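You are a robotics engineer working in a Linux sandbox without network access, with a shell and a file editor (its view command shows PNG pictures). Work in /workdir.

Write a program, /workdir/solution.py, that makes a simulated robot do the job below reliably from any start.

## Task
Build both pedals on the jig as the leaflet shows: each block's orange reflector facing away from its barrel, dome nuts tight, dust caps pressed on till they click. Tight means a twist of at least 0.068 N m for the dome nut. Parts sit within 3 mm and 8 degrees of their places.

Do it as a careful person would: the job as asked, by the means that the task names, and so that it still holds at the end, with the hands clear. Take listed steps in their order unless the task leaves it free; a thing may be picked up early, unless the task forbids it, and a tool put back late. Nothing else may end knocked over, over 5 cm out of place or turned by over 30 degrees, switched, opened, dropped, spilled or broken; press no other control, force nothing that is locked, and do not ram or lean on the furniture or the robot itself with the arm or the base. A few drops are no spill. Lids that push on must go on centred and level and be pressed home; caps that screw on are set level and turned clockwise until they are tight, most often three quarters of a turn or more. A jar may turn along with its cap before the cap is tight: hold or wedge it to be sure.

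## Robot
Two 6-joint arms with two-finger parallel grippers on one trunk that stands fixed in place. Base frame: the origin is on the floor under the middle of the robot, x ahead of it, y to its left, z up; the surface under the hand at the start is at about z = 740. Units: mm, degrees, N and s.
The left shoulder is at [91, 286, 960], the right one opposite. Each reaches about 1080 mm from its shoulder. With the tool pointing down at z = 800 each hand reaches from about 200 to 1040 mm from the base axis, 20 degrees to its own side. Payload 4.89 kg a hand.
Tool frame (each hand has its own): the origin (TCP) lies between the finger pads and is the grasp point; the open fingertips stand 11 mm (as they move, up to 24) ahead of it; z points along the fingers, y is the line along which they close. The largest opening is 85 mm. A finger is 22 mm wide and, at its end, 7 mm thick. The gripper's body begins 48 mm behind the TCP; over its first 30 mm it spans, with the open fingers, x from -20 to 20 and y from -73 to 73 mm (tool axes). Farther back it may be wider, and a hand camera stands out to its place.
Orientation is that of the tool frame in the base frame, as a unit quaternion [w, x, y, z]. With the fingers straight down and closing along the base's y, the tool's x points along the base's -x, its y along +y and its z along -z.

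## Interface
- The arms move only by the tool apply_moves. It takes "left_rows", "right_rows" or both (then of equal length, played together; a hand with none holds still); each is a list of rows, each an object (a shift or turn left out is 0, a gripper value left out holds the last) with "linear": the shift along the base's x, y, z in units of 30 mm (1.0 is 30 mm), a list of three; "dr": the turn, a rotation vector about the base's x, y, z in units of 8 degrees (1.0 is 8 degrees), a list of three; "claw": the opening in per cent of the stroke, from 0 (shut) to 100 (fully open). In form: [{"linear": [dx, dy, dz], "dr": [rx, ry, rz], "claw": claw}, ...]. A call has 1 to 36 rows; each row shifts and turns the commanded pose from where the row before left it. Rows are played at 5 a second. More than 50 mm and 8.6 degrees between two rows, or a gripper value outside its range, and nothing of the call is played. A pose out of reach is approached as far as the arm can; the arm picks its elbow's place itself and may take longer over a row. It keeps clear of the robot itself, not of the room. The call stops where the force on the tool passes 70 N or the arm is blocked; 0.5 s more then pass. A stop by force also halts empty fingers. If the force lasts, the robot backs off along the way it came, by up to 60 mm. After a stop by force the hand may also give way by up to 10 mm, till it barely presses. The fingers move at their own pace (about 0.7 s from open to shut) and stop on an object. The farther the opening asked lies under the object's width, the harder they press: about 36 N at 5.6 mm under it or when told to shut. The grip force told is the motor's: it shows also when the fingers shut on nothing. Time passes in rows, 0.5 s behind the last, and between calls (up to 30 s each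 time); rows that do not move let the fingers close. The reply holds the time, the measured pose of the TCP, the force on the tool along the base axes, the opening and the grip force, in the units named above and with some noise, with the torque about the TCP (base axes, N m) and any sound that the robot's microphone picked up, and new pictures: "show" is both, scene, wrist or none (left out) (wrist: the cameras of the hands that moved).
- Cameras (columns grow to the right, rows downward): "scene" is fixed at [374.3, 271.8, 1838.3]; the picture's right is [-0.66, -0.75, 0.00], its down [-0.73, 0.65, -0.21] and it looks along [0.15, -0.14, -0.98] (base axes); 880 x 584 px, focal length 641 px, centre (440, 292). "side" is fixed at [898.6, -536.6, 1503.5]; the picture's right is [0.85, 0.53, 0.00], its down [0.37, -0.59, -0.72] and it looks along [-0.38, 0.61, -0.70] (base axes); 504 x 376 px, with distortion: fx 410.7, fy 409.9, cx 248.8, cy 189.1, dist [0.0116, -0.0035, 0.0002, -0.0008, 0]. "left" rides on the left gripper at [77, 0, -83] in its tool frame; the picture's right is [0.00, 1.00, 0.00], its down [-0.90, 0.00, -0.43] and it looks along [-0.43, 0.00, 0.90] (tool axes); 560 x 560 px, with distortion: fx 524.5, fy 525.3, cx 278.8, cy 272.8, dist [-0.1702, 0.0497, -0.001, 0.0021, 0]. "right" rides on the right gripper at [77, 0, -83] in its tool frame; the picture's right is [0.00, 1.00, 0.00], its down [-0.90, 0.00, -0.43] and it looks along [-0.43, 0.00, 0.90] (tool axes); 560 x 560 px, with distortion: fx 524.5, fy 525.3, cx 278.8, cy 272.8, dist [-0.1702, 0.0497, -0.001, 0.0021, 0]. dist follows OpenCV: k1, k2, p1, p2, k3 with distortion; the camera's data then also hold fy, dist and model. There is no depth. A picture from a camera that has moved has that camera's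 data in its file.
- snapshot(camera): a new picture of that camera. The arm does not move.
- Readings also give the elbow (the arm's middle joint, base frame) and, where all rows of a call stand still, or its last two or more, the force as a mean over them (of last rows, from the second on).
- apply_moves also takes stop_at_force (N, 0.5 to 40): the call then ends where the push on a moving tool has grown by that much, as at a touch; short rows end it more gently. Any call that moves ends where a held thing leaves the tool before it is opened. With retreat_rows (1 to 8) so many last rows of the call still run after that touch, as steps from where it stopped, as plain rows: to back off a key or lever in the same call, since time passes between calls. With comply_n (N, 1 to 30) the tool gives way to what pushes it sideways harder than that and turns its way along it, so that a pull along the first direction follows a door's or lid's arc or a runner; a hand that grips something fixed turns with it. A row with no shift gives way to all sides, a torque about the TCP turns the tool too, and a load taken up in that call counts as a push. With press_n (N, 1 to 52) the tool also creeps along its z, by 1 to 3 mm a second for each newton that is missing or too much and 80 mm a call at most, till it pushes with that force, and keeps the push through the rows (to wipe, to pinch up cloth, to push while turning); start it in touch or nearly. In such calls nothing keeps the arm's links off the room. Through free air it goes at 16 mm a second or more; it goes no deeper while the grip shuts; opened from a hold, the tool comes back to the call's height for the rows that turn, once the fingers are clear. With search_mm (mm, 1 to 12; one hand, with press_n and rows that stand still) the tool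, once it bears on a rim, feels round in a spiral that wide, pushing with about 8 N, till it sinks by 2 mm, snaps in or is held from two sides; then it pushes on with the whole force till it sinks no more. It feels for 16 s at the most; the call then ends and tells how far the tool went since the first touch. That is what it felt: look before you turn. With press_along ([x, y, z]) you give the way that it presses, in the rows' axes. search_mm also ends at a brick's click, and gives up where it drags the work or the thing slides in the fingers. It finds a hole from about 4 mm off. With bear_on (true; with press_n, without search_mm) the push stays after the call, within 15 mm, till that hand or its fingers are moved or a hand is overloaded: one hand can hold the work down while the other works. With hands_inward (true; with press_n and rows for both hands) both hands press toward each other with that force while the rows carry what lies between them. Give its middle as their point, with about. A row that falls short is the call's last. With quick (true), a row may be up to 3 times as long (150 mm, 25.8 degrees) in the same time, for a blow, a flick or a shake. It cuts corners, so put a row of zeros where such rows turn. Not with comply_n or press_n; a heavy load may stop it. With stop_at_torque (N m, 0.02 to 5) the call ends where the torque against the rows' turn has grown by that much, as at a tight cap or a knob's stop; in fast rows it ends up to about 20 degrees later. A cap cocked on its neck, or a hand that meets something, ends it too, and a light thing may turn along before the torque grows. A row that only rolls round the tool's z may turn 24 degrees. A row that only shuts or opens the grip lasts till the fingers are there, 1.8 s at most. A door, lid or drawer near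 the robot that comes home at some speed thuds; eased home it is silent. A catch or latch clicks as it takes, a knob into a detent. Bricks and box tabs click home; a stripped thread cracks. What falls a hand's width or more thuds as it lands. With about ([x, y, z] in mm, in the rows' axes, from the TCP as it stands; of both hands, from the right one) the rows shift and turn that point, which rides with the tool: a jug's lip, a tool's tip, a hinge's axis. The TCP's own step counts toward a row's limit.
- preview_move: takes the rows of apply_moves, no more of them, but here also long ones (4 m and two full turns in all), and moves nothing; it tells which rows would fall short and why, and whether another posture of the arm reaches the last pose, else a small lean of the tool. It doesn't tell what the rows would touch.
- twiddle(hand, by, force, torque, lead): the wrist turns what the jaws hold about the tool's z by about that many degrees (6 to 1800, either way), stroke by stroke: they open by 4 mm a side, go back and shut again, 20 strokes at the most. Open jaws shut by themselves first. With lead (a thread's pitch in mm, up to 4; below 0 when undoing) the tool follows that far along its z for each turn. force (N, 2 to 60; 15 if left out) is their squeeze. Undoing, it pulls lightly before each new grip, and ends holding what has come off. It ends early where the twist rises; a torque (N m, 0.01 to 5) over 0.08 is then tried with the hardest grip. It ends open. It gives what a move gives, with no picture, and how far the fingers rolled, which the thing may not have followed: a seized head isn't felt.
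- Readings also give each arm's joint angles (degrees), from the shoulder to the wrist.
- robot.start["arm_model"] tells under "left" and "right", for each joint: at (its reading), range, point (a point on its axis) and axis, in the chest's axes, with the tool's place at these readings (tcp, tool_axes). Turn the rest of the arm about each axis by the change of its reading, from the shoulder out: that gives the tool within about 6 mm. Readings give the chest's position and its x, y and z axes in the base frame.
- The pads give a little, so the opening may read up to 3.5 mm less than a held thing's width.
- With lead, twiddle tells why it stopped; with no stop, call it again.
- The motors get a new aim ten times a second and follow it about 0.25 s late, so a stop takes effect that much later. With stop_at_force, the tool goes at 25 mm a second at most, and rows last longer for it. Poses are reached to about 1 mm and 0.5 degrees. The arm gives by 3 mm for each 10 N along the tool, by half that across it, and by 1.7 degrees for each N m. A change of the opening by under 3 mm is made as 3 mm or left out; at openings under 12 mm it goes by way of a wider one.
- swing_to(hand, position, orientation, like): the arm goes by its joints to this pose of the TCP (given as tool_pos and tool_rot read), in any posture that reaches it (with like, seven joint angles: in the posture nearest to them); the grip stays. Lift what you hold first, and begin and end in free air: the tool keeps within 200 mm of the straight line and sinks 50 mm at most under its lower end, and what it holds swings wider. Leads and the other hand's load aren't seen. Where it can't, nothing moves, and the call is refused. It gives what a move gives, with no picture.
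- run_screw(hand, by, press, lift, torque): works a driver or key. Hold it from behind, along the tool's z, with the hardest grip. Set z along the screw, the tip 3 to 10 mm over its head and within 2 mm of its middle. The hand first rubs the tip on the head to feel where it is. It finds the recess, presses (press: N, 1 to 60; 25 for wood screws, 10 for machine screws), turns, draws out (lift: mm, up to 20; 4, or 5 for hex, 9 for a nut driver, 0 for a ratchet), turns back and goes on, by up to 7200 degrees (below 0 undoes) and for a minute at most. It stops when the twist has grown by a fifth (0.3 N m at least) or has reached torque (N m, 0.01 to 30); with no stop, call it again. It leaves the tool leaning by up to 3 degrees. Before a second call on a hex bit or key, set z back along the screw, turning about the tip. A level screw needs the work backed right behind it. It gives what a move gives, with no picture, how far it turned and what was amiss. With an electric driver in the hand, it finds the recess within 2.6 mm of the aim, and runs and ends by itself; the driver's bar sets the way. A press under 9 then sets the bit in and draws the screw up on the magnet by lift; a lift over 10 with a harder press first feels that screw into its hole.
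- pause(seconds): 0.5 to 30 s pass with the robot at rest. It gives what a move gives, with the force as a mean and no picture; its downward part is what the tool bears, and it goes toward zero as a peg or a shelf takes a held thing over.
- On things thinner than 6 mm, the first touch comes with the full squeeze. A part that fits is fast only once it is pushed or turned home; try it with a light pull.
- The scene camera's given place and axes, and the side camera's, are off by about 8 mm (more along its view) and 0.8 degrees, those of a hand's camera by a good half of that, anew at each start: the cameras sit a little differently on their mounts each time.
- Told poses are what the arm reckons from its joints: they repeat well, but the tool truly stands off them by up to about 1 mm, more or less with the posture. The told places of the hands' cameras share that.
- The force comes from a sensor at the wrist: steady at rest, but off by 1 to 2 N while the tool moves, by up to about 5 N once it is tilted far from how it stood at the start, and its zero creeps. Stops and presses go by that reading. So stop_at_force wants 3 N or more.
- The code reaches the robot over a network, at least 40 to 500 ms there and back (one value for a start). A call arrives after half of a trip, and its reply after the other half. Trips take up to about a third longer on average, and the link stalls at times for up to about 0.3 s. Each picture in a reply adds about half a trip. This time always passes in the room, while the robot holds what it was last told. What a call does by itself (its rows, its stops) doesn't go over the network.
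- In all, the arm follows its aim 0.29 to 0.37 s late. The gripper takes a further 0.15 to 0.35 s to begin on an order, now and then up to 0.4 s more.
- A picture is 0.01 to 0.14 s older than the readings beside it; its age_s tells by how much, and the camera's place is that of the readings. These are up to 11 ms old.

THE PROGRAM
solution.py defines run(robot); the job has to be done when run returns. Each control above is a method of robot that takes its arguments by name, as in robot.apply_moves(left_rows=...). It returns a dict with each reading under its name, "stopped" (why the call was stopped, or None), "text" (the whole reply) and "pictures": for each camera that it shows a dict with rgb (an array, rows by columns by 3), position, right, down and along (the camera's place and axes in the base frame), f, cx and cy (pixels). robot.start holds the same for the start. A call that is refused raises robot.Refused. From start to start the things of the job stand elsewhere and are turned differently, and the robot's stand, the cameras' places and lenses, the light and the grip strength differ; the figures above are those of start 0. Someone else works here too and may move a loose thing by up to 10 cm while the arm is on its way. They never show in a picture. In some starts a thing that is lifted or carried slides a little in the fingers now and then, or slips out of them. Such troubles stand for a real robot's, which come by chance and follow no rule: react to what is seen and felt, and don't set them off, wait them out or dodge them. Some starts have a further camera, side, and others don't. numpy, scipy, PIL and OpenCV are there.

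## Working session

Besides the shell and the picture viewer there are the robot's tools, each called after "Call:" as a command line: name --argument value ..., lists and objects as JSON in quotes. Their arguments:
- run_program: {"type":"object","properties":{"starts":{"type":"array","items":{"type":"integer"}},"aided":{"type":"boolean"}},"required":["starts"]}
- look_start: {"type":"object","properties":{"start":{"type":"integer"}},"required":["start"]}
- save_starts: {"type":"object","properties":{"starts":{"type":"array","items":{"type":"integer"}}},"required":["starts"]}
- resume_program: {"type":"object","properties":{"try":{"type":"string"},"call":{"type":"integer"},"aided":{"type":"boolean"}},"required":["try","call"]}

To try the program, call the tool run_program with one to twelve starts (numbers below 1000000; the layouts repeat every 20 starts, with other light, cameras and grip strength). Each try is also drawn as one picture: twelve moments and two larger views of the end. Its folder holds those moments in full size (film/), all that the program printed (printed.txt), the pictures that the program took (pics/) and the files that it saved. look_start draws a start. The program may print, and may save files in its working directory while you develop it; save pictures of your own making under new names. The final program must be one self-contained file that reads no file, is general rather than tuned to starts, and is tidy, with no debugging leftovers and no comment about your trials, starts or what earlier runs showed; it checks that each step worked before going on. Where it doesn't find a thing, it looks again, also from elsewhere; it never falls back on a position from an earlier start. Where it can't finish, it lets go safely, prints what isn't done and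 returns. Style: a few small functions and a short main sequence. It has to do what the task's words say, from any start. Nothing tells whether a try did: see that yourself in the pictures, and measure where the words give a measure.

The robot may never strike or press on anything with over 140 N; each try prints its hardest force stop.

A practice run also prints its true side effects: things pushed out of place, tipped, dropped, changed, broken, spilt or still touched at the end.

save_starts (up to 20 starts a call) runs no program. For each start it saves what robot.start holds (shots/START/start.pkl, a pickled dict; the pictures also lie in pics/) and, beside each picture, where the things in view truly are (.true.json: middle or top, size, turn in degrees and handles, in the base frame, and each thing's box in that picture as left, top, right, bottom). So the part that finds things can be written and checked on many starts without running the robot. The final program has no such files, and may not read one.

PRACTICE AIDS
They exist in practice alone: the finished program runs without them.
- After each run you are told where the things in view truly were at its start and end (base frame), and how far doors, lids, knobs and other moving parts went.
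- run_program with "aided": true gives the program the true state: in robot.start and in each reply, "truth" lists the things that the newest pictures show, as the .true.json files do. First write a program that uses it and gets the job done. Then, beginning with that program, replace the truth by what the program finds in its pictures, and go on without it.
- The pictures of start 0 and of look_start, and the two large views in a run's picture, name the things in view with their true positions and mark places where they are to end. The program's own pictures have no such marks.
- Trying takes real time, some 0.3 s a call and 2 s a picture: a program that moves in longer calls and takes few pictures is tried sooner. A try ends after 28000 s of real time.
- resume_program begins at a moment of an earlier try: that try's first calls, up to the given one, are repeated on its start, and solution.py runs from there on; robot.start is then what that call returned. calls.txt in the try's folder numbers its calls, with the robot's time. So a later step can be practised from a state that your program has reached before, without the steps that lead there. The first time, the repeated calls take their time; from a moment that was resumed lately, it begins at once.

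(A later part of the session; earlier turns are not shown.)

```bash
cd /workdir && cat src/e_bench.py
```

```text
# ---------------------------------------------------------------- knowing where things are

SURE = 0.7  # a part that matches this well needs no closer look


@dataclass(eq=False)
class Pedal:
    pose: np.ndarray  # under its spindle, turned as its inner plate is
    parts: list = field(default_factory=list)

    def place(self, kind, offset):
        """The pose that a part has in this pedal; a block's reflector faces outward."""
        return self.pose @ frame(0, offset, kind.seat, {OUTER: 90, BLOCK: 90 * np.sign(offset)}.get(kind, 0))

    def fitted(self, kind):
        return [part for part in self.parts if part.kind is kind]

    def has(self, kind, offset):
        return any(norm((part.pose - self.place(kind, offset))[:2, 3]) < 10 for part in self.fitted(kind))

    def ready_for(self, kind):
        return all(self.has(earlier, offset) for earlier in STEPS[:STEPS.index(kind)] for offset in earlier.offsets)

    def measure(self, views, others):
        """Finds the spindle and the pedal's turn about it anew."""
        jig, = refine([JIG.moved(frame(*self.pose[:2, 3] - self.spindle))], views, (1, 1, 0, 0, 0, 0), [*others, *self.parts])
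        self.shift(frame(*jig.pose[:2, 3] + self.spindle - self.pose[:2, 3]))
        if len(self.parts) > 1:
            parts = refine(self.parts, views, (0.4, 0.4, 0, 0, 0, 3), others, reaches=(8, 6, 4, 3, 2, 1.5))
            turn = unpack(parts[0].pose @ inv(self.parts[0].pose))[3]
            self.shift(self.pose @ frame(yaw=turn) @ inv(self.pose))

    @property
    def spindle(self):
        return np.array([0.0, SPINDLE_Y * np.sign(self.pose[1, 3])])

    def shift(self, motion):
        for thing in (self, *self.parts):
            thing.pose = motion @ thing.pose


class Bench:
    """The arms, the loose parts as last seen, and the pedals as far as they are built."""

    def __init__(self, robot):
        kit = find_board(robot.start["pictures"].values())
        self.arms = [Arm(robot, name, kit) for name in ("left", "right")]
        self.pedals = [Pedal(frame(y=y)) for y in (SPINDLE_Y, -SPINDLE_Y)]
        self.leaflet, self.loose = LEAFLET, []
        self.lost_at = None  # where the part that is missing was last
        self.bumps = []  # tool poses at which a grip has failed
        self.misses = []  # spots at which the fingers did not find the part that seemed to be there

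    def things(self, *but):
        fitted = [part for pedal in self.pedals for part in pedal.parts]
        return [thing for thing in (JIG, PLINTH, RESTS, self.leaflet, *self.loose, *fitted) if thing not in but]

    def missing(self, kind):
        return 2 * len(kind.offsets) - sum(thing.kind is kind for thing in self.things())

    def vacancies(self, kind):
        return [(pedal, offset) for pedal, offset in product(self.pedals, kind.offsets) if not pedal.has(kind, offset)]

    def use(self, arm):
        """Gives this arm the bench to itself."""
        self.arms[arm is self.arms[0]].park()
        return arm

    def nearest_arm(self, point):
        return self.use(max(self.arms, key=lambda arm: arm.posture(frame(*point[:2], 250) @ DOWN)[0]))

    def overview(self, arm):
        """Pictures of the arm's half of the board, with the readings."""
        replies = []
        for x, y, yaw in ((-100, 90, 0), (-100, 290, 0), (-100, 470, 0), (0, 420, -80), (40, 380, 0), (0, 200, 80)):
            arm.look(frame(x, arm.side * y, 260, arm.side * yaw) @ DOWN)
            replies.append(arm.reply)
        return replies

    def survey(self):
        """Calibrates each arm against the kit, then finds the leaflet and all the parts."""
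        views = []
        for arm in self.arms:
            self.use(arm).jaws(arm.STROKE)
            calibrate(arm)
            replies = self.overview(arm)
            near = [arm.view(reply) for reply in replies]
            rests = scan(RESTS, [frame(yaw=yaw) for yaw in (-1.5, 0, 1.5)], grid(span(24, 2), span(24, 2), span(6, 6)),
                         near[:2], blur=2.0)
            rests, _ = refine([rests, JIG.moved(rests.pose)], near, (5, 5, 5, 0, 0, 1), reaches=(6, 4, 3, 2, 1.5))
            if match(JIG.moved(rests.pose), near) < 0.3:
                raise Trouble("the jig is not in sight")
            arm.kit = arm.kit @ rests.pose
            views += [arm.view(reply) for reply in replies]
        self.leaflet = scan(LEAFLET, [frame(y=y) for y in span(150, 50)], grid(span(16, 2), span(24, 2)), views, blur=2.0)
        self.loose = []
        for kind in STEPS:
            for part in on_rests(kind):
                seen = settle(part, views, self.things(), 1 if kind is NUT else 3)
                if belief(seen, views, self.things()) > kind.plain and not seen.overlaps(self.loose):
                    self.loose.append(part if kind is NUT else seen)
        for kind in STEPS:
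            if self.missing(kind):
                self.search(kind, views)

    def slid_on(self, kind, views):
        """Parts of this kind on the spindles and rods that are waiting for one, turned as the views suggest."""
        parts = [Thing(kind.shape, raised(pedal.place(kind, offset), height), kind)
                 for pedal, offset in self.vacancies(kind) if pedal.ready_for(kind) for height in {0, kind.early}]
        return [scan(part, [part.turned(yaw).pose for yaw in span(kind.period / 2, 5)], grid([0]), views, self.things())
                for part in parts]

    def guesses(self, kind, views, **region):
        """How a level part of this kind may lie, by what the views show: (belief, part), the best first."""
        others = self.things()
        parts = on_rests(kind) + self.slid_on(kind, views)
        for pose in resting(kind):
            parts += plausible(likely_places(kind, pose, views, **region), 8, views, others)
        parts += [part.turned(180) for part in parts if kind in (NUT, CAP) and abs(part.pose[2, 2]) < 0.7]
        parts = [settle(part, views, others, 3 if part.upright else 6) for part in parts]
        return ranked((belief(part, views, others), part) for part in parts if not part.overlaps(self.things(RESTS)))

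    def askew_guesses(self, kind, views, **region):
        """The same for a part that lies partly on something else."""
        others = self.things(RESTS)
        parts = [propped(part, views, others) for pose, height in product(resting(kind), (0, 8, 16, 24))
                 for part in plausible(likely_places(kind, raised(pose, height), views, **region), 2, views, others)]
        return [(belief(part, views, others) - 0.03, part) for part in parts
                if (part.pose[:3, :3] @ part.up)[2] < np.cos(np.radians(4)) and not part.overlaps(self.loose)]

    def examine(self, kind, point):
        """The best guess at a part near this point, from close views of it."""
        def best(found):
            return ranked([(0.0, None), *((score * 0.75 ** sum(norm(part.centre - miss) < 6 for miss in self.misses), part)
                                          for score, part in found if norm((part.centre - point)[:2]) < 60)])[0]

        views, region = list(self.views_round(point)), {"around": point[:2], "within": 110}
        found = self.guesses(kind, views, **region)
        if best(found)[0] < SURE + 0.1 and kind not in (NUT, CAP):
            found += self.askew_guesses(kind, views, **region)
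        return best(found)

    def search(self, kind, views):
        """Notes the missing parts of this kind that show in the views; doubtful ones are examined first."""
        doubted = []
        for score, part in self.guesses(kind, views):
            if self.missing(kind) and len(doubted) < 4 and not part.overlaps(self.loose + doubted):
                if score < SURE:
                    doubted.append(part)
                    score, part = self.examine(kind, part.centre)
                if score > kind.plain:
                    self.loose.append(part)

    def search_near(self, kind, point):
        """Looks for a missing part at this point, then round about it."""
        score, part = self.examine(kind, point)
        if score > kind.plain:
            self.loose.append(part)
        else:
            self.search(kind, list(self.views_round(point, (60, -60, 180), 260)))

    def views_round(self, point, yaws=(0, 120, -120), height=195):
        """Views of a point from several sides, taken as they are asked for."""
        arm = self.nearest_arm(point)
        arm.jaws(arm.STROKE)
        for yaw in yaws:
            yield arm.look(aim((*point[:2], 0), (-70, 0, height), yaw))

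    def find(self, kind, near):
        """The nearest loose part of this kind; one that is missing is looked for where it was, then everywhere."""
        if self.missing(kind) and self.lost_at is not None:
            self.search_near(kind, self.lost_at)
        self.lost_at = None
        for arm in self.arms:
            if self.missing(kind):
                self.use(arm).jaws(arm.STROKE)
                views = [arm.view(reply) for reply in self.overview(arm)]
                views += [arm.look(frame(x, arm.side * y, 260) @ DOWN) for x, y in ((-60, 600), (-260, 380), (-260, 120))]
                self.search(kind, views)
        parts = [part for part in self.loose if part.kind is kind]
        if not parts:
            raise Trouble(f"no {kind.name} is in sight")
        return min(parts, key=lambda part: norm(part.centre - near))

    def lose(self, part, why):
        self.loose.remove(part)
        self.lost_at = part.centre
        raise Trouble(f"the {part.kind.name} {why}")

    def recheck(self, part, views):
        """Measures a loose part again; a nut is too small to be measured from one side."""
        others = self.things(part)
        seen = settle(part, views, others, 2 if part.kind is NUT else 6)
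        print("    recheck", part.kind.name, round(belief(seen, views, others), 2), (seen.centre - part.centre).round(1))
        if belief(seen, views, others) < 0.75 * part.kind.plain:
            self.lose(part, "is not where it was")
        if part.kind is not NUT:
            part.pose = seen.pose

    def face_reflector(self, block):
        """Turns the block's frame so that its x points out of the reflector; false if that does not show."""
        corner = wrap(unpack(block.pose)[3] + 45, 90)
        for view in self.views_round(block.centre, wrap(corner + np.array([0, 180, 90, -90]))):
            self.recheck(block, [view])
            for face in (block.pose @ frame(yaw=yaw) for yaw in (0, 90, 180, 270)):
                share, count = painted(put(face, REFLECTOR), ("orange",), [view], self.things(block))
                if put(inv(face), view.eye)[0] > 55 and count >= 6 and share > 0.6:
                    block.pose = face
                    return True
        return False
```

```bash
cd /workdir && cat src/f_hands.py
```

```text
# ---------------------------------------------------------------- choosing a grip

@dataclass
class Plan:
    arm: Arm
    tool: np.ndarray  # the tool's pose on the part
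    grip: np.ndarray  # the same in the part's frame, the part levelled, and end for end if that suits better
    width: float
    opening: float
    short: float  # how far above its pose the hand may come to rest on something
    goal: np.ndarray = None  # where the part is let go


def hanging(kind):
    """How far a held part can reach below the TCP."""
    return kind.grip + fingertip(kind.width) + 5


def stands_up(kind, lean):
    """Whether a part can be stood up with the tool leaning so far from its axis; a squat one rights itself."""
    return abs(lean) < (70 if kind in (NUT, CAP) else 50)


@lru_cache(None)
def grips(kind, fitting):
    """The ways to hold a part, to fit it or else to lay it down anew: (cost, width, the tool's pose in its frame)."""
    yaws, leans, sides = np.arange(0, 360, kind.period or 15), span(22.5 if fitting else 135, 22.5), (0, 7.5, -7.5)
    if kind is NUT:
        yaws, leans, sides = (yaws, [0], [0]) if fitting else (np.arange(0, 360, 30), leans, sides)
    if kind is OUTER and not fitting:
        sides += (18, -18, 30, -30)
    ways = [(abs(lean) / 8 + abs(side) ** 0.7 * 2 + 30 * (not stands_up(kind, lean)), kind.width,
             frame(z=kind.grip + 4, yaw=yaw, pitch=lean) @ DOWN @ frame(side, 0, 4 - fingertip(kind.width)))
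            for yaw, lean, side in product(yaws, leans, sides)]
    if not fitting and kind in (BARREL, BLOCK, NUT, CAP):  # by its ends
        length = 2 * kind.shape.centre[2]
        ways += [(45 + abs(side), length,
                  frame(z=length / 2, yaw=yaw, pitch=90) @ DOWN @ frame(yaw=turn) @ frame(side, 0, 4 - fingertip(length)))
                 for yaw, turn, side in product(yaws, (90, -90), sides)]
    return ways


def effort(arm, tool, kind):
    """How awkward this pose is for the arm; infinite if it is out of reach."""
    if tool[2, 2] > -0.57 or abs(tool[2, 1]) > 0.27 or not arm.reaches(tool, raised(tool, 90)):
        return np.inf
    stretched = not arm.reaches(raised(tool, CRUISE + hanging(kind) - tool[2, 3]))
    outward = put(tool, [0, 0, -100])[:2] - (-100, 150 * arm.side)
    return abs(arm.posture(tool)[1]) / 90 + norm(outward) / 100 + 2 * stretched


def plan(bench, part, goals=()):
    """The best way to take the part, to one of the goals if there are any; None if there is no way."""
    kind, others, known = part.kind, bench.things(part), {}

    def crowding(tool, width, opening):
        key = (tool.round(1) + 0).tobytes(), opening
        if key not in known:
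            hand = hand_at(tool @ frame(z=fingertip(width) - fingertip(opening)), opening)
            gap = clearance(hand, others, 8.0) if clearance(hand, [ROOM], 1.0) > 0.3 else 0
            known[key] = 12 / gap - 1.5 if gap > 0.7 else np.inf
        return known[key]

    starts, ways = [part.levelled().pose], []
    if kind in (BARREL, BLOCK, BEARING, OUTER):
        starts.append(starts[0] @ frame(z=kind.shape.corners[:, 2].max(), roll=180))
    for (cost, width, grip), start, arm in product(grips(kind, bool(goals)), starts, bench.arms):
        tool = start @ grip
        cost += effort(arm, tool, kind) + 6 * sum(norm((tool - bump) @ [0, 20, 20, 1]) < 12 for bump in bench.bumps)
        if cost < np.inf:
            ways += [(-cost - narrow / 3 - 4 * short, Plan(arm, tool, grip, width, width + 14 - narrow, 3 + short))
                     for narrow, short in product((0, 6), (0,) if goals else (0, 4, 8))]
    best, most = None, -np.inf
    for merit, way in ranked(ways):
        if merit <= most:
            break
        merit -= crowding(raised(way.tool, way.short), way.width, way.opening)
        if goals and merit > most:
            bonus, way.goal = ranked((-effort(way.arm, goal @ way.grip, kind)
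                                      - crowding(goal @ way.grip, way.width, way.width + 8), goal) for goal in goals)[0]
            merit += bonus
        if merit > most:
            best, most = way, merit
    return best


# ---------------------------------------------------------------- handling parts

def take(bench, part, way):
    """Looks at the part from just above, grips it and lifts it a little."""
    arm, kind, grip = bench.use(way.arm), part.kind, inv(part.pose) @ way.tool
    hover = raised(way.tool, max(135 - way.tool[2, 3], 50))
    while clearance(hand_at(hover, arm.STROKE), bench.things()) < 8 and hover[2, 3] < CRUISE + 50:
        hover = raised(hover, 10)
    arm.jaws(arm.STROKE)
    arm.travel(hover)
    bench.recheck(part, [arm.look()])
    tool = part.pose @ grip
    if norm((tool - way.tool) @ [0, 20, 0, 1]) > 4:
        raise Trouble(f"the {kind.name} has shifted")
    arm.jaws(way.opening)
    arm.move(raised(tool, arm.tool[2, 3] - tool[2, 3]))
    if arm.feel(tool) and arm.tool[2, 3] > tool[2, 3] + way.short + 1:
        bench.bumps.append(tool)
        bench.lose(part, "is in the way of the fingers")
    arm.jaws(0)
    if not arm.holding or abs(arm.gap - way.width) > 2.5:
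        bench.bumps.append(tool)
        bench.misses.append(part.centre)
        bench.lose(part, "is not in the fingers")
    x, _, z = put(inv(arm.tool), tool[:3, 3])
    if arm.feel(raised(arm.tool, 20), 4, 10):
        bench.lose(part, "does not come up")
    bench.loose.remove(part)
    arm.load = Thing(kind.shape, frame(x, 0, z) @ inv(way.grip), kind)


def lay_down(bench, arm):
    """Puts the arm's load on a free spot of the board: upright if the grip allows, else lying toward the robot."""
    def merit(tool):
        part, hand = load.moved(tool), hand_at(tool, arm.gap + 8)
        room = min(clearance(thing, bench.things(), 30) for thing in (part, hand))
        return room - 10 * part.pose[0, 2] - 3 * effort(arm, tool, kind)

    load, kind = arm.load, arm.load.kind
    lean = np.degrees(np.arctan2(load.pose[0, 2], -load.pose[2, 2])) if abs(load.pose[1, 2]) < 0.7 else 0
    tilt = np.clip(lean if stands_up(kind, lean) else lean - np.copysign(90, lean), -45, 45)
    spot = max(grid((-145, -120, -100), span(300, 20)),
               key=lambda spot: clearance(Thing(NUT.shape, frame(*spot)), bench.things(), 70) - norm(spot - [-145, 0, 0]) / 20)
    tool = frame(pitch=tilt) @ DOWN
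    tool = frame(*-load.moved(tool).centre[:2], -min(load.moved(tool).bottom, hand_at(tool, arm.gap).bottom)) @ tool
    tool = max((frame(*spot, yaw) @ tool for yaw in range(0, 360, 30)), key=merit)
    arm.travel(raised(tool, 110), hanging(kind))
    arm.move(raised(tool, 35), step=20)
    arm.feel(raised(tool, -8), step=3)
    arm.release()
    bench.lost_at = spot


def put_aside(bench, part):
    way = plan(bench, part)
    if not way:
        raise Trouble(f"the {part.kind.name} cannot be got at")
    take(bench, part, way)
    lay_down(bench, way.arm)


def free_hands(bench):
    """Lays down what a hand still carries, notes where a lost load was last, and takes the hands up."""
    for arm in bench.arms:
        if arm.load and arm.holding:
            lay_down(bench, arm)
        elif arm.load:
            bench.lost_at = arm.load.moved(arm.tool).centre
        arm.release()


def thread(bench, arm, pedal, offset, turn):
    """Lowers the arm's load by feel on to its spindle or rod, and returns its pose there."""
    kind, held = arm.load.kind, arm.load.pose
    entry = (ROD_TOP if offset else SPINDLE_TOP) - kind.seat

    def tool_at(height):
        return raised(pedal.place(kind, offset) @ turn, height) @ inv(held)

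    def height():
        if not arm.holding:
            raise Trouble(f"the {kind.name} has slipped out of the fingers")
        return (arm.tool @ held)[2, 3] - kind.seat

    arm.travel(tool_at(entry + 30), hanging(kind))
    for _ in range(2):
        pedal.measure([arm.look()], [arm.load.moved(arm.tool), *bench.things(JIG, *pedal.parts)])
        seat = tool_at(kind.early)[2, 3]
        for hop in ((0, 0), (1.3, 0), (-1.3, 0), (0, 1.3), (0, -1.3), (2.8, 0), (-2.8, 0)):
            arm.move(tool_at(entry + 9) @ frame(*hop), step=15)
            if arm.sink(max(tool_at(entry - 9)[2, 3], seat + 1.5), 1.5, 8) and arm.sink(seat + 5, 5, 8):
                if arm.feel(raised(arm.tool, seat - 3 - arm.tool[2, 3]), 1) and height() > kind.early + 1:
                    arm.sink(seat - 3, 1)
            print("    on", kind.name, hop, round(height() - kind.early, 1), (arm.tool - tool_at(0))[:2, 3].round(1))
            if height() < kind.early + (1.8 if kind is NUT else 7):
                arm.load = None
                return pedal.place(kind, offset) @ turn
            arm.move(raised(arm.tool, entry + 9 - height()), step=15)
        arm.move(tool_at(entry + 30), step=15)
    raise Trouble(f"the {kind.name} does not go on")


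def grasp_nut(arm, nut, height, yaw):
    """Shuts the jaws on two flats of the nut on its rod."""
    for turn in (0, 30):
        arm.jaws(NUT.width + 8)
        arm.move(frame(*nut[:2, 3], height, yaw - turn) @ DOWN, turn=20)
        arm.jaws(0)
        if NUT.width - 2.5 < arm.gap < NUT.width + 0.8:
            return
    raise Trouble("the dome nut is not on its rod")


def tighten(arm, nut):
    """Runs the nut down stroke by stroke, then turns it on in small steps till the twist is well past tight."""
    def twist():
        return np.mean([(arm.play([]), arm.read("torque")[2])[1] for _ in range(3)])

    def turned(tool, angle, sink):
        return frame(*nut[:2, 3], -sink, -angle) @ frame(*-nut[:2, 3]) @ tool

    lowest = NUT.seat + NUT.grip + fingertip(NUT.width) + 0.4
    if not arm.holding:
        arm.travel(frame(*nut[:2, 3], CRUISE + 30) @ DOWN)
        grasp_nut(arm, nut, lowest + NUT.early, 0)
    zero = twist()
    for stroke in range(14):
        angle = 20 * ((arm.posture(arm.tool)[1] + 152) // 20)
        start, sink = arm.tool, np.clip(arm.tool[2, 3] - lowest, 0, angle / 360)
        poses = [turned(start, a, sink * a / angle) for a in np.arange(0, angle + 1, 20)]
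        rows = [row for a, b in zip(poses, poses[1:]) for row in arm.rows(a, b, 5, 20 if stroke else 8)]
        if arm.play(rows, stop_at_torque=0.07):
            for _ in range(int(min(20, (arm.posture(arm.tool)[1] + 165) // 4))):
                arm.play([{"dr": [0, 0, -0.5]}])
                if twist() - zero > 0.115 or arm.gap > NUT.width + 1.1:
                    return
        back = 60 * ((152 - arm.posture(arm.tool)[1]) // 60)
        height, yaw = max(arm.tool[2, 3] - 0.3, lowest), unpack(arm.tool @ DOWN)[3] + back
        arm.jaws(NUT.width + 8)
        arm.play([{"dr": [0, 0, 2.5]}] * int(back // 20))
        grasp_nut(arm, nut, height, yaw)
    raise Trouble("the dome nut does not get tight")


def press(arm, cap):
    """Pushes the cap down with the shut fingertips, a little harder each time, till it clicks."""
    top = arm.drawn_in(frame(*cap[:2, 3], CAP.seat + 17 + fingertip(0), unpack(arm.tool @ DOWN)[3]) @ DOWN)
    arm.jaws(0)
    arm.travel(raised(top, 20))
    zero = arm.read("wrist_force")[2]
    arm.feel(raised(top, -3), step=1.5)
    while "snap" not in arm.heard and arm.read("wrist_force")[2] - zero < 58 and arm.tool[2, 3] > top[2, 3] - 4:
        arm.play([{"linear": [0, 0, -1.5 / 30]}])
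    arm.move(raised(top, 40), step=15)
    if "snap" not in arm.heard:
        raise Trouble("the dust cap does not click")


# ---------------------------------------------------------------- the leaflet's steps

def in_place(part, place):
    """Whether a loose part already sits on its spindle or rod, turned the right way."""
    x, y, z, yaw = unpack(inv(place) @ part.pose)[:4]
    askew = abs(wrap(yaw, {INNER: 180, OUTER: 180, BLOCK: 360}.get(part.kind, 1)))
    return part.upright and np.hypot(x, y) < 4 and z < part.kind.early + 3 and askew < 6


def bring(bench, kind, pedal, offset):
    """Gets a part on to its place, laying it down anew first if it lies awkwardly; returns the arm and the pose."""
    place = pedal.place(kind, offset)
    turns = [0] if kind is BLOCK else range(0, 360, 180 if kind.period == 180 else 30)
    goals = [raised(place @ frame(yaw=turn), kind.early) for turn in turns]
    for _ in range(6):
        part = bench.find(kind, place[:3, 3])
        ready = part.upright and (kind is not BLOCK or bench.face_reflector(part))
        if ready and in_place(part, place):
            bench.loose.remove(part)
            return bench.nearest_arm(part.centre), place
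        way = ready and plan(bench, part, goals)
        if way:
            take(bench, part, way)
            return way.arm, thread(bench, way.arm, pedal, offset, inv(raised(place, kind.early)) @ way.goal)
        print("  aside", kind.name, unpack(part.pose).round())
        put_aside(bench, part)
    raise Trouble(f"the {kind.name} cannot be stood up")


def look_over(bench, arm, pedal, yaw):
    """Measures the pedal anew, and returns the view of it."""
    arm.jaws(arm.STROKE)
    view = arm.look(aim(pedal.pose[:3, 3], (-25, 0, 215), yaw))
    pedal.measure([view], bench.things(JIG, *pedal.parts))
    return view


def fit(bench, kind, pedal, offset):
    """Puts a part into its place in the pedal, and checks by feel, sound or eye that it is there."""
    for arm in bench.arms:
        arm.heard = ""
    arm, pose = bring(bench, kind, pedal, offset)
    part, bench.lost_at = Thing(kind.shape, pose, kind), pose[:3, 3]
    if kind is NUT:
        tighten(arm, pose)
    arm.release()
    if kind is CAP and "snap" not in arm.heard:
        press(arm, pose)
    pedal.parts.append(part)
    view = look_over(bench, arm, pedal, unpack(arm.tool @ DOWN)[3])
    print("  seated", kind.name, arm.name, arm.reply["clock"], round(belief(part, [view], bench.things(part)), 2), unpack(pedal.pose)[[0, 1, 3]].round(1))
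    if kind not in (NUT, CAP) and belief(part, [view], bench.things(part)) < 0.22:
        pedal.parts.remove(part)
        raise Trouble(f"the {kind.name} is not in its place")


def turned_block(bench, pedal):
    """A block of the pedal whose reflector does not face outward, or None."""
    arm = bench.nearest_arm(pedal.pose[:3, 3])
    for block in pedal.fitted(BLOCK):
        view = look_over(bench, arm, pedal, unpack(block.pose)[3] + 180)
        print("  reflector", round(reflector_shift(block, view), 1))
        if abs(reflector_shift(block, view)) > 2.5:
            return block
    return None


def carry_out(bench, step):
    """Fills the empty places up to this step of the leaflet. A block that has turned is freed to be fitted again."""
    for kind in STEPS[:STEPS.index(step) + 1]:
        for pedal, offset in bench.vacancies(kind):
            fit(bench, kind, pedal, offset)
    for pedal in bench.pedals if step in (BLOCK, OUTER) else ():
        block = turned_block(bench, pedal)
        if block:
            for plate in pedal.fitted(OUTER):
                pedal.parts.remove(plate)
                bench.loose.append(plate)
                put_aside(bench, plate)
                bench.search_near(OUTER, bench.lost_at)
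            pedal.parts.remove(block)
            bench.lost_at = block.centre
            raise Trouble("a block has turned on its rod")


def square(bench, pedal):
    """Turns the pedal back in line with the jig, by closing the jaws on its outer plate."""
    way = plan(bench, pedal.fitted(OUTER)[0], [frame(*pedal.pose[:2, 3], OUTER.seat, 90)])
    if not way:
        raise Trouble("the pedal cannot be got at")
    arm, tool = bench.use(way.arm), way.goal @ way.grip
    arm.jaws(way.opening)
    arm.travel(raised(tool, 30))
    arm.feel(tool)
    arm.jaws(0)
    arm.release()
    pedal.shift(frame(*pedal.pose[:3, 3]) @ inv(pedal.pose))
    if turned_block(bench, pedal) or abs(unpack(pedal.pose)[3]) > 4:
        raise Trouble("a pedal is not in line with the jig")


def persist(bench, tries, step, *details):
    """Carries out the step; after trouble the hands are freed and it is tried again."""
    for left in reversed(range(tries)):
        try:
            free_hands(bench)
            return step(bench, *details)
        except Trouble as trouble:
            print("TROUBLE", trouble, max(arm.reply["clock"] for arm in bench.arms))
            if not left:
                raise


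def withdraw(bench):
    for arm in bench.arms:
        arm.park()


def run(robot):
    bench = Bench(robot)
    try:
        persist(bench, 3, Bench.survey)
        for step in STEPS:
            persist(bench, 10, carry_out, step)
        for pedal in bench.pedals:
            persist(bench, 3, square, pedal)
    except Trouble as trouble:
        unfitted = [f"{len(bench.vacancies(kind))} x {kind.name}" for kind in STEPS if bench.vacancies(kind)]
        print(f"Not done: {trouble}. Not fitted: {', '.join(unfitted) or 'nothing'}.")
    with suppress(Trouble):
        persist(bench, 3, withdraw)
```

```bash
cd /workdir && ls; ls dev | tr '\n' ' '; echo; cat dev/lib.py dev/replay.py dev/inj.py dev/inject.py dev/rec.py; cat dev/log.py dev/tr.py
```

```text
dev
pics
runs
shots
solution.py
src
src_old
start0
F0.npy F1.npy a.png b.png base.py cache collect.py drop.py drops.py fit1.py fit2.py fit3.py fit4.py inj.py inject.py leaf.png lib.py log.py mont.py rec.py replay.py sc0.png sc12.png sc16.png sc4.png sc8.png t1.py t10.py t11.py t12.py t13.py t14.py t15.py t16.py t17.py t18.py t19.py t2.py t20.py t21.py t22.py t23.py t24.py t25.py t26.py t27.py t28.py t29.py t3.py t30.py t31.py t4.py t5.py t6.py t7.py t8.py t9.py tr.py vis.py 
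import glob, json, pickle, sys, time
exec(compile(''.join(open(f).read() for f in sorted(glob.glob('/workdir/src/*.py'))),'core','exec'))
from mont import mont, save
np.set_printoptions(precision=2,suppress=True,linewidth=170)
def draw(v,things,scale=1,box=None,others=(),col=(255,0,255),im=None):
    if im is None: im=cv2.resize(v.rgb,None,fx=scale,fy=scale,interpolation=cv2.INTER_CUBIC)
    for t in things:
        P=v.edges(t,[o for o in others if o is not t])[0]
        for u in ((v.pixels(P)+.5)*scale-.5).round().astype(int): im[u[1]:u[1]+1+(scale>1),u[0]:u[0]+1+(scale>1)]=col
    if box:
        c=(v.pixels(things[0].centre)+.5)*scale; return cv2.getRectSubPix(im,(box,box),(float(round(c[0]))+.5,float(round(c[1]))+.5))
    return im
def truth(s): return json.load(open(f'/workdir/shots/{s%20}/pics/000_scene.true.json'))['things']
def kit(s):
    b=truth(s)[0]['centre']; return frame(b[0]+125.4,b[1]-69.6,754)
def calls(run):
    out=[]
    with open(f'/workdir/runs/{run}/calls.pkl','rb') as f:
        while True:
            try: out.append(pickle.load(f))
            except (EOFError,pickle.UnpicklingError): return out
def decoded(reply):
    if not reply.get('pictures'): return reply
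    return {**reply,'pictures':{k:{**p,'rgb':cv2.imdecode(p['rgb'],1)} for k,p in reply['pictures'].items()}}
NAMES={'ball bearing':BEARING,'inner plate with tie rods':INNER,'pedal barrel':BARREL,'rubber block':BLOCK,'outer plate':OUTER,'dome nut':NUT,'dust cap':CAP}
def all_truth(C):
    out=[]
    for _,_,r in C:
        for t in r.get('truth') or []:
            if not any(t['name']==u['name'] and norm(np.subtract(t['centre'],u['centre']))<5 for u in out): out.append(t)
    return out

class Stub:
    def __init__(s,start): s.start=decoded(start)
def true_things(s):
    K=kit(s); out=[]
    for t in truth(s):
        k=NAMES.get(t['name'])
        if not k: continue
        yaw=t['yaw']+(90 if k in (INNER,NUT) else 0)
        p=frame(*t['centre'],yaw,t['tilt'])@frame(*-k.shape.centre)
        out.append(Thing(k.shape,inv(K)@p,k))
    return out
"""Helpers to look at recorded runs with the current source."""
from lib import *
import os
class Done(Exception): pass
class Replay:
    Refused=RuntimeError
    def __init__(s,run,upto): s.C=calls(run); s.start=decoded(s.C[0][2]); s.i=0; s.upto=upto
    def __getattr__(s,name):
        def call(**kw):
            s.i+=1
            if s.i>s.upto or s.i>=len(s.C): raise Done
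            return decoded(s.C[s.i][2])
        return call
def number(run): return int(run.split('start')[1])
def opened(run):
    """A bench with the run's calibration (cached), and the run's calls."""
    r=Replay(run,10**6); f=f'/workdir/dev/cache/{run}.pkl'
    if not os.path.exists(f):
        ns={}; exec(open(f'/workdir/runs/{run}/solution.py').read().split('# ---- development only')[0],ns)
        b=ns['Bench'](r); ns['Bench'].detect=lambda *a,**k:None; b.survey()
        os.makedirs('/workdir/dev/cache',exist_ok=True); pickle.dump(([(a.kit,a.mount) for a in b.arms],b.leaflet.pose),open(f,'wb'))
    cal,leaf=pickle.load(open(f,'rb')); b=Bench(r); b.leaflet=Thing(LEAFLET.shape,leaf)
    for a,(k,m) in zip(b.arms,cal): a.kit,a.mount=k,m
    return b,r.C
def view_at(b,C,i):
    name,kw,r=C[i]; a=b.arms['left_rows' not in kw]; a.reply=decoded(r); return a,a.view(a.reply)
def truth_at(run,C,i):
    K=kit(number(run)); out=[]
    for t in C[i][2].get('truth') or []:
        k=NAMES.get(t['name'])
        if k: out.append(Thing(k.shape,inv(K)@frame(*t['centre'],t['yaw']+(90 if k in (INNER,NUT) else 0),t['tilt'])@frame(*-k.shape.centre),k))
    return out
def sheet(ims,cols,name='a.png'):
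    ims=list(ims); ims+=[np.zeros_like(ims[0])]*(-len(ims)%cols)
    cv2.imwrite('/workdir/dev/'+name,np.vstack([np.hstack(ims[i:i+cols]) for i in range(0,len(ims),cols)])[...,::-1])
"""Index of the injected drops of a run: call numbers of the drop and of the pictures that follow."""
from replay import *
def injected(run):
    C=calls(run); at=[i for i,(n,kw,r) in enumerate(C) if n=='apply_moves' and [v for k,v in kw.items() if 'rows' in k][0]==[{}]*3]
    names=[l[5:].split(' [')[0].rsplit(' ',2)[0] for l in open(f'../runs/{run}/log.txt') if l.startswith('DROP')]
    return C,[(n,a,[i for i in range(a,len(C)) if C[i][2].get('pictures')][:3]) for n,a in zip(names,at)]
def calibrated(run):
    f=f'/workdir/dev/cache/{run}.pkl'
    if not os.path.exists(f):
        r=Replay(run,10**6); b=Bench(r); b.search=lambda *a:None
        for a in b.arms: a.release()
        b.survey(); pickle.dump(([(a.kit,a.mount) for a in b.arms],b.leaflet.pose),open(f,'wb'))
    return opened(run)


# ---- development only: drops parts on purpose, to exercise the recovery
_thread, _dropped = thread, set()


def thread(bench, arm, pedal, offset, turn):
    kind = arm.load.kind
    key = (kind.name, offset, pedal.pose[1, 3] > 0)
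    rng = np.random.default_rng(abs(int(bench.arms[0].robot.start["left_tool_pos"][0] * 10)) * 1000 + len(_dropped))
    if key not in _dropped:
        _dropped.add(key)
        if rng.random() < DROP_RATE:
            target = raised(pedal.place(kind, offset) @ turn, SPINDLE_TOP - kind.seat + 30) @ inv(arm.load.pose)
            rows = []
            arm.play = lambda r, **k: rows.extend(r)
            arm.travel(target, hanging(kind))
            del arm.play
            at = int(rng.integers(1, len(rows) - 1))
            rows[max(at - 1, 0)]["claw"] = 100 * (arm.gap + 12) / 85
            arm.play(rows[:at + 2])
            arm.play([{}] * 3)
            arm.jaws(0)
            print("DROP", kind.name, at, len(rows), unpack(arm.tool)[:3].round())
            raise Trouble("injected")
    return _thread(bench, arm, pedal, offset, turn)


_examine = Bench.examine


def _logged(self, kind, point):
    score, part = _examine(self, kind, point)
    print("    examine", kind.name, np.round(point[:2]), round(score, 2), part and (part.centre.round().tolist(), round(np.degrees(np.arccos(part.pose[2, 2].clip(-1, 1)))), part.up is not None))
    return score, part


Bench.examine = _logged


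# ---- development only: records all replies
import pickle as _pickle, time as _time


class Recorder:
    def __init__(self, robot):
        self._robot, self.start, self.Refused = robot, robot.start, robot.Refused
        self._file = open("calls.pkl", "wb")
        self._put("start", {}, robot.start)

    def _put(self, name, kw, reply):
        reply = dict(reply, wall=_time.time(), cpu=_time.process_time())
        if reply.get("pictures"):
            reply["pictures"] = {k: {**p, "rgb": cv2.imencode(".png", p["rgb"])[1]} for k, p in reply["pictures"].items()}
        _pickle.dump((name, kw, reply), self._file)
        self._file.flush()

    def __getattr__(self, name):
        def call(**kw):
            reply = getattr(self._robot, name)(**kw)
            self._put(name, kw, reply)
            return reply
        return call


_run = run


def run(robot):
    import sys
    out, sys.stdout = sys.stdout, open("log.txt", "w", buffering=1)
    try:
        _run(Recorder(robot))
    finally:
        sys.stdout = out
        print("".join(line[:80].rstrip() + "\n" for line in open("log.txt") if not line.startswith(" "))[-330:])
from lib import *
run=sys.argv[1]; a=int(sys.argv[2]) if len(sys.argv)>2 else 0; b=int(sys.argv[3]) if len(sys.argv)>3 else 10**6
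s=int(run.split('start')[1]); K=kit(s); C=calls(run)
for i,(name,kw,r) in enumerate(C):
    if not a<=i<=b or name=='start': continue
    arm=kw.get('hand') or ('left' if 'left_rows' in kw else 'right'); rows=kw.get(arm+'_rows',[])
    p=frame(*r[arm+'_tool_pos']); p[:3,:3]=Rotation.from_quat(np.roll(r[arm+'_tool_rot'],-1)).as_matrix(); u=unpack(inv(K)@p@DOWN)
    sh=np.sum([np.array(x.get('linear',[0,0,0]))*30 for x in rows],0); dr=np.sum([np.array(x.get('dr',[0,0,0]))*8 for x in rows],0)
    f=lambda v,d=1:' '.join(f'{x:.{d}f}' for x in np.atleast_1d(v))
    print(i,f"{r['clock']:.0f}",arm[0],f'n{len(rows)}','d',f(sh),('r '+f(dr,0)) if np.abs(dr).max()>.5 else '',*[f"claw{x['claw']:.0f}" for x in rows if 'claw' in x],*[f'{k[-6:]}={v}' for k,v in kw.items() if 'rows' not in k],'| @',f(u),'F',f(r[arm+'_wrist_force']),'Tz',r[arm+'_torque'][2],'g',r[arm+'_finger_gap'],r[arm+'_gripper_force'],r['stopped'] or '',r.get('heard',''))
"""Calls of a run, with the true pose of the parts of one kind whenever it changes: tr.py RUN from to name"""
from lib import *
run,a,b,key=sys.argv[1],int(sys.argv[2]),int(sys.argv[3]),sys.argv[4]
K=kit(int(run.split('start')[1])); C=calls(run); last=set()
f=lambda v,d=1:' '.join(f'{x:.{d}f}' for x in np.atleast_1d(v))
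for i in range(a,min(b+1,len(C))):
    name,kw,r=C[i]; arm=kw.get('hand') or ('left' if 'left_rows' in kw else 'right'); rows=kw.get(arm+'_rows',[])
    p=frame(*r[arm+'_tool_pos']); p[:3,:3]=Rotation.from_quat(np.roll(r[arm+'_tool_rot'],-1)).as_matrix(); u=unpack(inv(K)@p@DOWN)
    now={f"{t['name'][:5]}({f(put(inv(K),t['centre']),0)} y{t['yaw']:.0f} t{t['tilt']})" for t in r.get('truth') or [] if any(k in t['name'] for k in key.split(','))}
    print(i,f"{r['clock']:.0f}",arm[0],f'n{len(rows)}','pic' if 'show' in kw else '','@',f(u[:3]),f(u[3:5],0),'F',f(r[arm+'_wrist_force'],0),'g',r[arm+'_finger_gap'],(r['stopped'] or '').partition('): ')[2][:14],*(now-last)); last=now
```

```bash
cd /workdir && cat dev/t31.py dev/t30.py dev/t25.py; ls -d */013* 2>/dev/null | head -3; ls runs 2>/dev/null | tail -15
```

```text
from inj import *
IMS=[]
for s in (60,61,63,72,79):
    run=f'013_start{s}'; C,D=injected(run); n,a,pics=D[-1]
    for i in pics[:2]:
        r=decoded(C[i][2]); IMS.append(cv2.resize(list(r['pictures'].values())[0]['rgb'][:480,40:520],(320,320)))
    K=kit(s); print(s,n,a,{(tuple(put(inv(K),t['centre']).round()),t['yaw'],t['tilt']) for i in pics for t in C[i][2]['truth'] if n in t['name']})
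sheet(IMS,4)
"""examine() + planner on the deliberate drops"""
from drops import *
import drops, t8
from t8 import sequence
for k in ('plan','lay_down','effort','Thing','clearance','BLOCK','NUT'): pass
t8.__dict__.update({k:v for k,v in globals().items() if k in t8.__dict__ and k not in ('sequence','__name__')})
names=sys.argv[1].split(',')
for n,d in enumerate(DROPS):
    if 'centre' not in d or not any(k in d['name'] for k in names) or d['centre'][2]<-20: continue
    b,V=views_of(d); C=drops._open[d['run']][1]; kind=KINDS[d['name']]
    for a in b.arms: a.__dict__.pop('travel',None)
    T=[t for i in d['close'] for t in truth_at(d['run'],C,i)]; b.loose=[]
    for t in T:
        if t.upright and norm(t.centre-d['centre'])>6 and not t.overlaps(b.loose): b.loose.append(t)
    f=f'cache/ex{n}.pkl'
    if not os.path.exists(f):
        extra=[p for p in on_rests(NUT) if kind is NUT and norm(p.centre-d['centre'])>6 and not p.overlaps(b.loose)]; b.loose+=extra
        b.views_round=lambda *p:V; score,part=b.examine(kind,d['centre']+[7,-9,0]); pickle.dump((score,part and (part.pose,part.up)),open(f,'wb'))
        for p in extra: b.loose.remove(p)
    score,r=pickle.load(open(f,'rb'))
    if not r or score<kind.plain: print(n,d['run'][-2:],d['name'],'unseen',round(score,2),d['centre'],d['tilt']); continue
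    part=Thing(kind.shape,r[0],kind,r[1]); tilt=np.degrees(np.arccos(part.pose[2,2])); e=part.centre-d['centre']
    dt=min(abs(tilt-d['tilt']),abs(180-tilt-d['tilt']) if kind not in (CAP,NUT,INNER) else 99)
    b.loose=[t for t in b.loose if abs(t.centre[0])>10 or t.centre[2]<40]+[part]; t0=time.time()
    for p in b.pedals: p.parts=[Thing(k.shape,p.place(k,o),k) for k in STEPS[:STEPS.index(kind)] for o in k.offsets]
    res=sequence(b,part,b.pedals[0].place(kind,kind.offsets[0]))
    for p in b.pedals: p.parts=[]
    if len(res)>5 or norm(e)>3 or dt>6: print(n,f"{score:.2f}{'A' if r[1] is not None else ''} t{d['tilt']:.0f}",'WRONG %s %d'%(e.round(),tilt) if norm(e)>3 or dt>6 else '',d['centre'].astype(int).tolist() if 'NONE' in res else '',res,flush=True)
"""examine() on the deliberate drops"""
from drops import *
names=sys.argv[1].split(','); IMS=[]; good=0; n=0
for d in DROPS:
    if 'centre' not in d or not any(k in d['name'] for k in names) or d['centre'][2]<-40: continue
    b,V=views_of(d); C=opened.__globals__['calls'] and __import__('drops')._open[d['run']][1]; kind=KINDS[d['name']]
    T=[t for i in d['close'] for t in truth_at(d['run'],C,i)]; b.loose=[]
    for t in T:
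        if t.upright and norm(t.centre-d['centre'])>6 and not t.overlaps(b.loose): b.loose.append(t)
    b.views_round=lambda *p:V; t0=time.time()
    score,part=b.examine(kind,d["centre"]+[7,-9,0]); n+=1
    if part is None: print(d['run'][-2:],d['name'],'NONE',d['centre'],d['tilt']); IMS.append(crop(V[0],d['centre'],60,160)); continue
    tilt=np.degrees(np.arccos(part.pose[2,2])); e=part.centre-d['centre']
    dt=min(abs(tilt-d['tilt']),abs(180-tilt-d['tilt']) if kind not in (CAP,NUT,INNER) else 99)
    ok=norm(e)<3 and dt<7 and score>kind.plain; good+=ok
    if not ok or '-v' in sys.argv:
        print(d['run'][-2:],d['name'],'ok' if ok else 'BAD',f'{score:.2f}','askew' if part.up is not None else '',f"tilt {tilt:.0f}/{d['tilt']:.0f}",e.round(1),d['centre'],f'{time.time()-t0:.0f}s')
        IMS.append(draw(V[0],[part],1 if kind in (INNER,BLOCK,BARREL,OUTER) else 3,160))
print(good,'of',n)
if IMS: sheet(IMS,7,sys.argv[2])
runs/013_start60
runs/013_start61
runs/013_start62
012_start49
012_start50
012_start51
013_start60
013_start61
013_start62
013_start63
013_start66
013_start68
013_start69
013_start71
013_start72
013_start76
013_start77
013_start79
```

```bash
cd /workdir/runs && for s in 62 69 66; do echo "== $s"; grep -v -e recheck -e "^    on" -e seated -e reflector 013_start$s/log.txt | cut -c1-120 | head -48; done
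```

```text
== 62
TROUBLE stopped in row 1 (left hand): the held thing left the tool; the commanded pose is now the measured one 225.9
    examine inner plate [ 80. 230.] 0.8 ([80.0, 230.0, 52.0], 0, False)
TROUBLE stopped in row 13 (left hand): the held thing left the tool; the commanded pose is now the measured one 370.7
    examine barrel [-0. 75.] 0.32 ([23.0, 38.0, 46.0], 77, True)
  aside barrel [  -1.  165.   11. -110.   90. -171.]
    examine barrel [-145.    0.] 0.83 ([-145.0, -3.0, 11.0], 90, False)
  aside barrel [-181.   -3.   12. -173.   90. -174.]
    examine barrel [-145.    0.] 0.79 ([-145.0, -1.0, 36.0], 0, False)
TROUBLE stopped in row 9 (left hand): the held thing left the tool; the commanded pose is now the measured one 580.8
    examine barrel [-0. 75.] 0.35 ([-26.0, 61.0, 43.0], 90, False)
  aside barrel [-106.  -62.   11.  -66.   90.  170.]
    examine barrel [-145.    0.] 0.8 ([-146.0, -0.0, 36.0], 0, False)
DROP block 11 19 [ 32. 117. 247.]
TROUBLE injected 828.9
    examine block [ 31. 117.] 0.22 ([56.0, 119.0, 36.0], 0, False)
    examine block [106. 117.] 0.53 ([107.0, 117.0, 10.0], 90, True)
  aside block [ 71. 114.  10.  97.  85.  92.]
TROUBLE the block has shifted 956.0
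  aside block [ 70. 120.  10.  97.  85.  93.]
    examine block [-145.    0.] 0.7 ([-144.0, -2.0, 12.0], 90, True)
  aside block [-180.   -2.   12.   89.   85.   89.]
    examine block [-145.    0.] 0.85 ([-145.0, 2.0, 36.0], 0, False)
TROUBLE stopped in row 18 (left hand): the held thing left the tool; the commanded pose is now the measured one 1161.7
    examine block [-61.  26.] 0.78 ([-74.0, 23.0, 36.0], 0, False)
DROP block 4 9 [   1. -186.  247.]
TROUBLE injected 1321.3
    examine block [   1. -186.] 0.66 ([-22.0, -216.0, 12.0], 90, False)
  aside block [  -2. -246.   12.   13.   90. -111.]
    examine block [-145.    0.] 0.85 ([-144.0, 1.0, 36.0], 0, False)
DROP outer plate 5 9 [-19. 113. 193.]
TROUBLE injected 1527.0
    examine outer plate [-19. 112.] 0.94 ([-48.0, 159.0, 2.0], 0, False)
DROP outer plate 4 8 [ -40. -150.  193.]
TROUBLE injected 1612.2
    examine outer plate [ -40. -150.] 0.08 ([2.0, -155.0, 2.0], 0, False)
TROUBLE stopped in row 9 (left hand): the held thing left the tool; the commanded pose is now the measured one 1756.3
    examine dome nut [-75. 153.] 0.24 ([-24.0, 121.0, 38.0], 0, False)
    examine dome nut [-160.   81.] 0.57 ([-159.0, 81.0, 5.0], 90, False)
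  aside dome nut [-159.   74.    5. -176.    0.   90.]
    examine dome nut [-145.    0.] 0.41 ([-149.0, 0.0, 6.0], 0, False)
DROP dome nut 3 13 [-134. -182.  196.]
TROUBLE injected 1959.5
    examine dome nut [-135. -182.] 0.23 ([-151.0, -200.0, 14.0], 0, False)
    examine dome nut [ -58. -186.] 0.54 ([-58.0, -186.0, 5.0], 90, False)
  aside dome nut [ -56. -180.    5.  -17.   -0.   90.]
TROUBLE the dome nut does not come up 2045.6
    examine dome nut [ -58. -186.] 0.49 ([-53.0, -179.0, 5.0], 90, False)
  aside dome nut [ -50. -173.    5.  -32.    0.   90.]
== 69
    examine block [73. 17.] 0.66 ([74.0, 18.0, 36.0], 0, False)
    examine dust cap [145. 309.] 0.78 ([145.0, 309.0, -6.0], 0, False)
DROP bearing 2 8 [-125.   70.  195.]
TROUBLE injected 220.8
    examine bearing [-125.   70.] 0.89 ([-124.0, 69.0, 11.0], 0, False)
DROP barrel 6 13 [ 54. 236. 250.]
TROUBLE injected 419.7
    examine barrel [ 54. 236.] 0.81 ([106.0, 247.0, 18.0], 78, True)
  aside barrel [120. 214.  11.  74.  75. -39.]
TROUBLE the barrel is in the way of the fingers 479.4
    examine barrel [106. 247.] 0.78 ([106.0, 247.0, 19.0], 79, True)
  aside barrel [120. 214.  12.  81.  76. -32.]
TROUBLE the barrel is in the way of the fingers 545.8
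    examine barrel [107. 247.] 0.79 ([106.0, 247.0, 18.0], 79, True)
  aside barrel [119. 214.  11.  93.  78. -19.]
TROUBLE the barrel is in the way of the fingers 611.0
    examine barrel [106. 246.] 0.77 ([106.0, 247.0, 19.0], 79, True)
  aside barrel [119. 214.  12.  62.  73. -49.]
TROUBLE the barrel is in the way of the fingers 678.6
    examine barrel [107. 247.] 0.78 ([106.0, 247.0, 18.0], 79, True)
  aside barrel [119. 214.  11. 103.  78. -10.]
    examine barrel [-145.    0.] 0.77 ([-153.0, 13.0, 36.0], 0, False)
    examine outer plate [-145.    0.] 0.94 ([-145.0, -0.0, 2.0], 0, False)
TROUBLE a block has turned on its rod 1236.3
    examine block [  0. 106.] 0.69 ([-1.0, 107.0, 87.0], 0, False)
DROP dome nut 8 12 [-37. 129. 197.]
TROUBLE injected 1403.8
    examine dome nut [-37. 130.] 0.22 ([-23.0, 74.0, 38.0], 0, False)
    examine dome nut [-137.  155.] 0.51 ([-137.0, 155.0, 5.0], 90, False)
  aside dome nut [-142.  150.    5.  138.    0.   90.]
    examine dome nut [-145.    0.] 0.4 ([-149.0, -2.0, 6.0], 0, False)
== 66
DROP bearing 2 7 [-124.   70.  195.]
TROUBLE injected 185.1
    examine bearing [-125.   70.] 0.9 ([-124.0, 70.0, 11.0], 0, False)
DROP inner plate 4 8 [ 39. 152. 260.]
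TROUBLE injected 326.6
    examine inner plate [ 40. 152.] 0.35 ([86.0, 139.0, 9.0], 97, False)
DROP barrel 1 13 [  58. -437.  212.]
TROUBLE injected 568.6
    examine barrel [  58. -436.] 0.88 ([5.0, -429.0, -3.0], 90, False)
  aside barrel [  40. -434.   -3.  166.   90.   -6.]
    examine barrel [-145.    0.] 0.83 ([-146.0, 0.0, 11.0], 90, False)
  aside barrel [-182.    0.   11.  177.   90.  177.]
    examine barrel [-145.    0.] 0.8 ([-145.0, -0.0, 36.0], 0, False)
DROP block 2 17 [ 76.  82. 247.]
TROUBLE injected 826.7
    examine block [76. 83.] 0.67 ([115.0, 44.0, 12.0], 90, False)
  aside block [ 146.   26.   12. -112.   90.   98.]
TROUBLE the block is not in the fingers 942.6
    examine block [115.  45.] 0.5 ([114.0, 45.0, 12.0], 90, False)
  aside block [ 146.   27.   12. -130.   90.   80.]
TROUBLE the block is not in the fingers 1010.8
    examine block [115.  46.] 0.37 ([115.0, 45.0, 12.0], 90, False)
    examine block [115.  45.] 0.36 ([115.0, 45.0, 12.0], 90, False)
    examine block [ 30. -71.] 0.11 ([-25.0, -53.0, 68.0], 0, False)
    examine block [  1. -44.] 0.31 ([-23.0, -73.0, 36.0], 93, True)
    examine block [ -1. 131.] 0.21 ([-24.0, 112.0, 69.0], 11, True)
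    examine block [109.  48.] 0.37 ([115.0, 45.0, 12.0], 90, False)
    examine block [ 15. 626.] 0.31 ([38.0, 650.0, -11.0], 104, True)
    examine block [-33.  62.] 0.39 ([-37.0, 92.0, 5.0], 82, True)
    examine block [255. 246.] 0.36 ([307.0, 244.0, -3.0], 37, True)
  aside block [147.  27.  12. 153.  90.   3.]
    examine block [-145.    0.] 0.79 ([-145.0, 0.0, 12.0], 90, False)
  aside block [-181.    1.   12.  -97.   90.  -97.]
    examine block [-145.    0.] 0.86 ([-144.0, 0.0, 36.0], 0, False)
DROP block 12 17 [-82.  19. 247.]
TROUBLE injected 1763.2
    examine block [-82.  19.] 0.78 ([-104.0, 12.0, 36.0], 1, False)
  aside block [  1. 421.  -2.  47.  90. -39.]
    examine block [-145.    0.] 0.82 ([-145.0, -0.0, 36.0], 0, False)
DROP dome nut 2 13 [-150.  200.  196.]
TROUBLE injected 2251.3
    examine dome nut [-150.  200.] 0.49 ([-133.0, 203.0, 5.0], 90, False)
  aside dome nut [-139.  207.    5.   56.    0.   90.]
    examine dome nut [-145.    0.] 0.4 ([-150.0, 1.0, 6.0], 0, False)
DROP dome nut 3 12 [-131. -241.  196.]
TROUBLE injected 2477.2
    examine dome nut [-132. -241.] 0.58 ([-103.0, -229.0, 5.0], 90, False)
  aside dome nut [-104. -223.    5.    9.   -0.   90.]
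```

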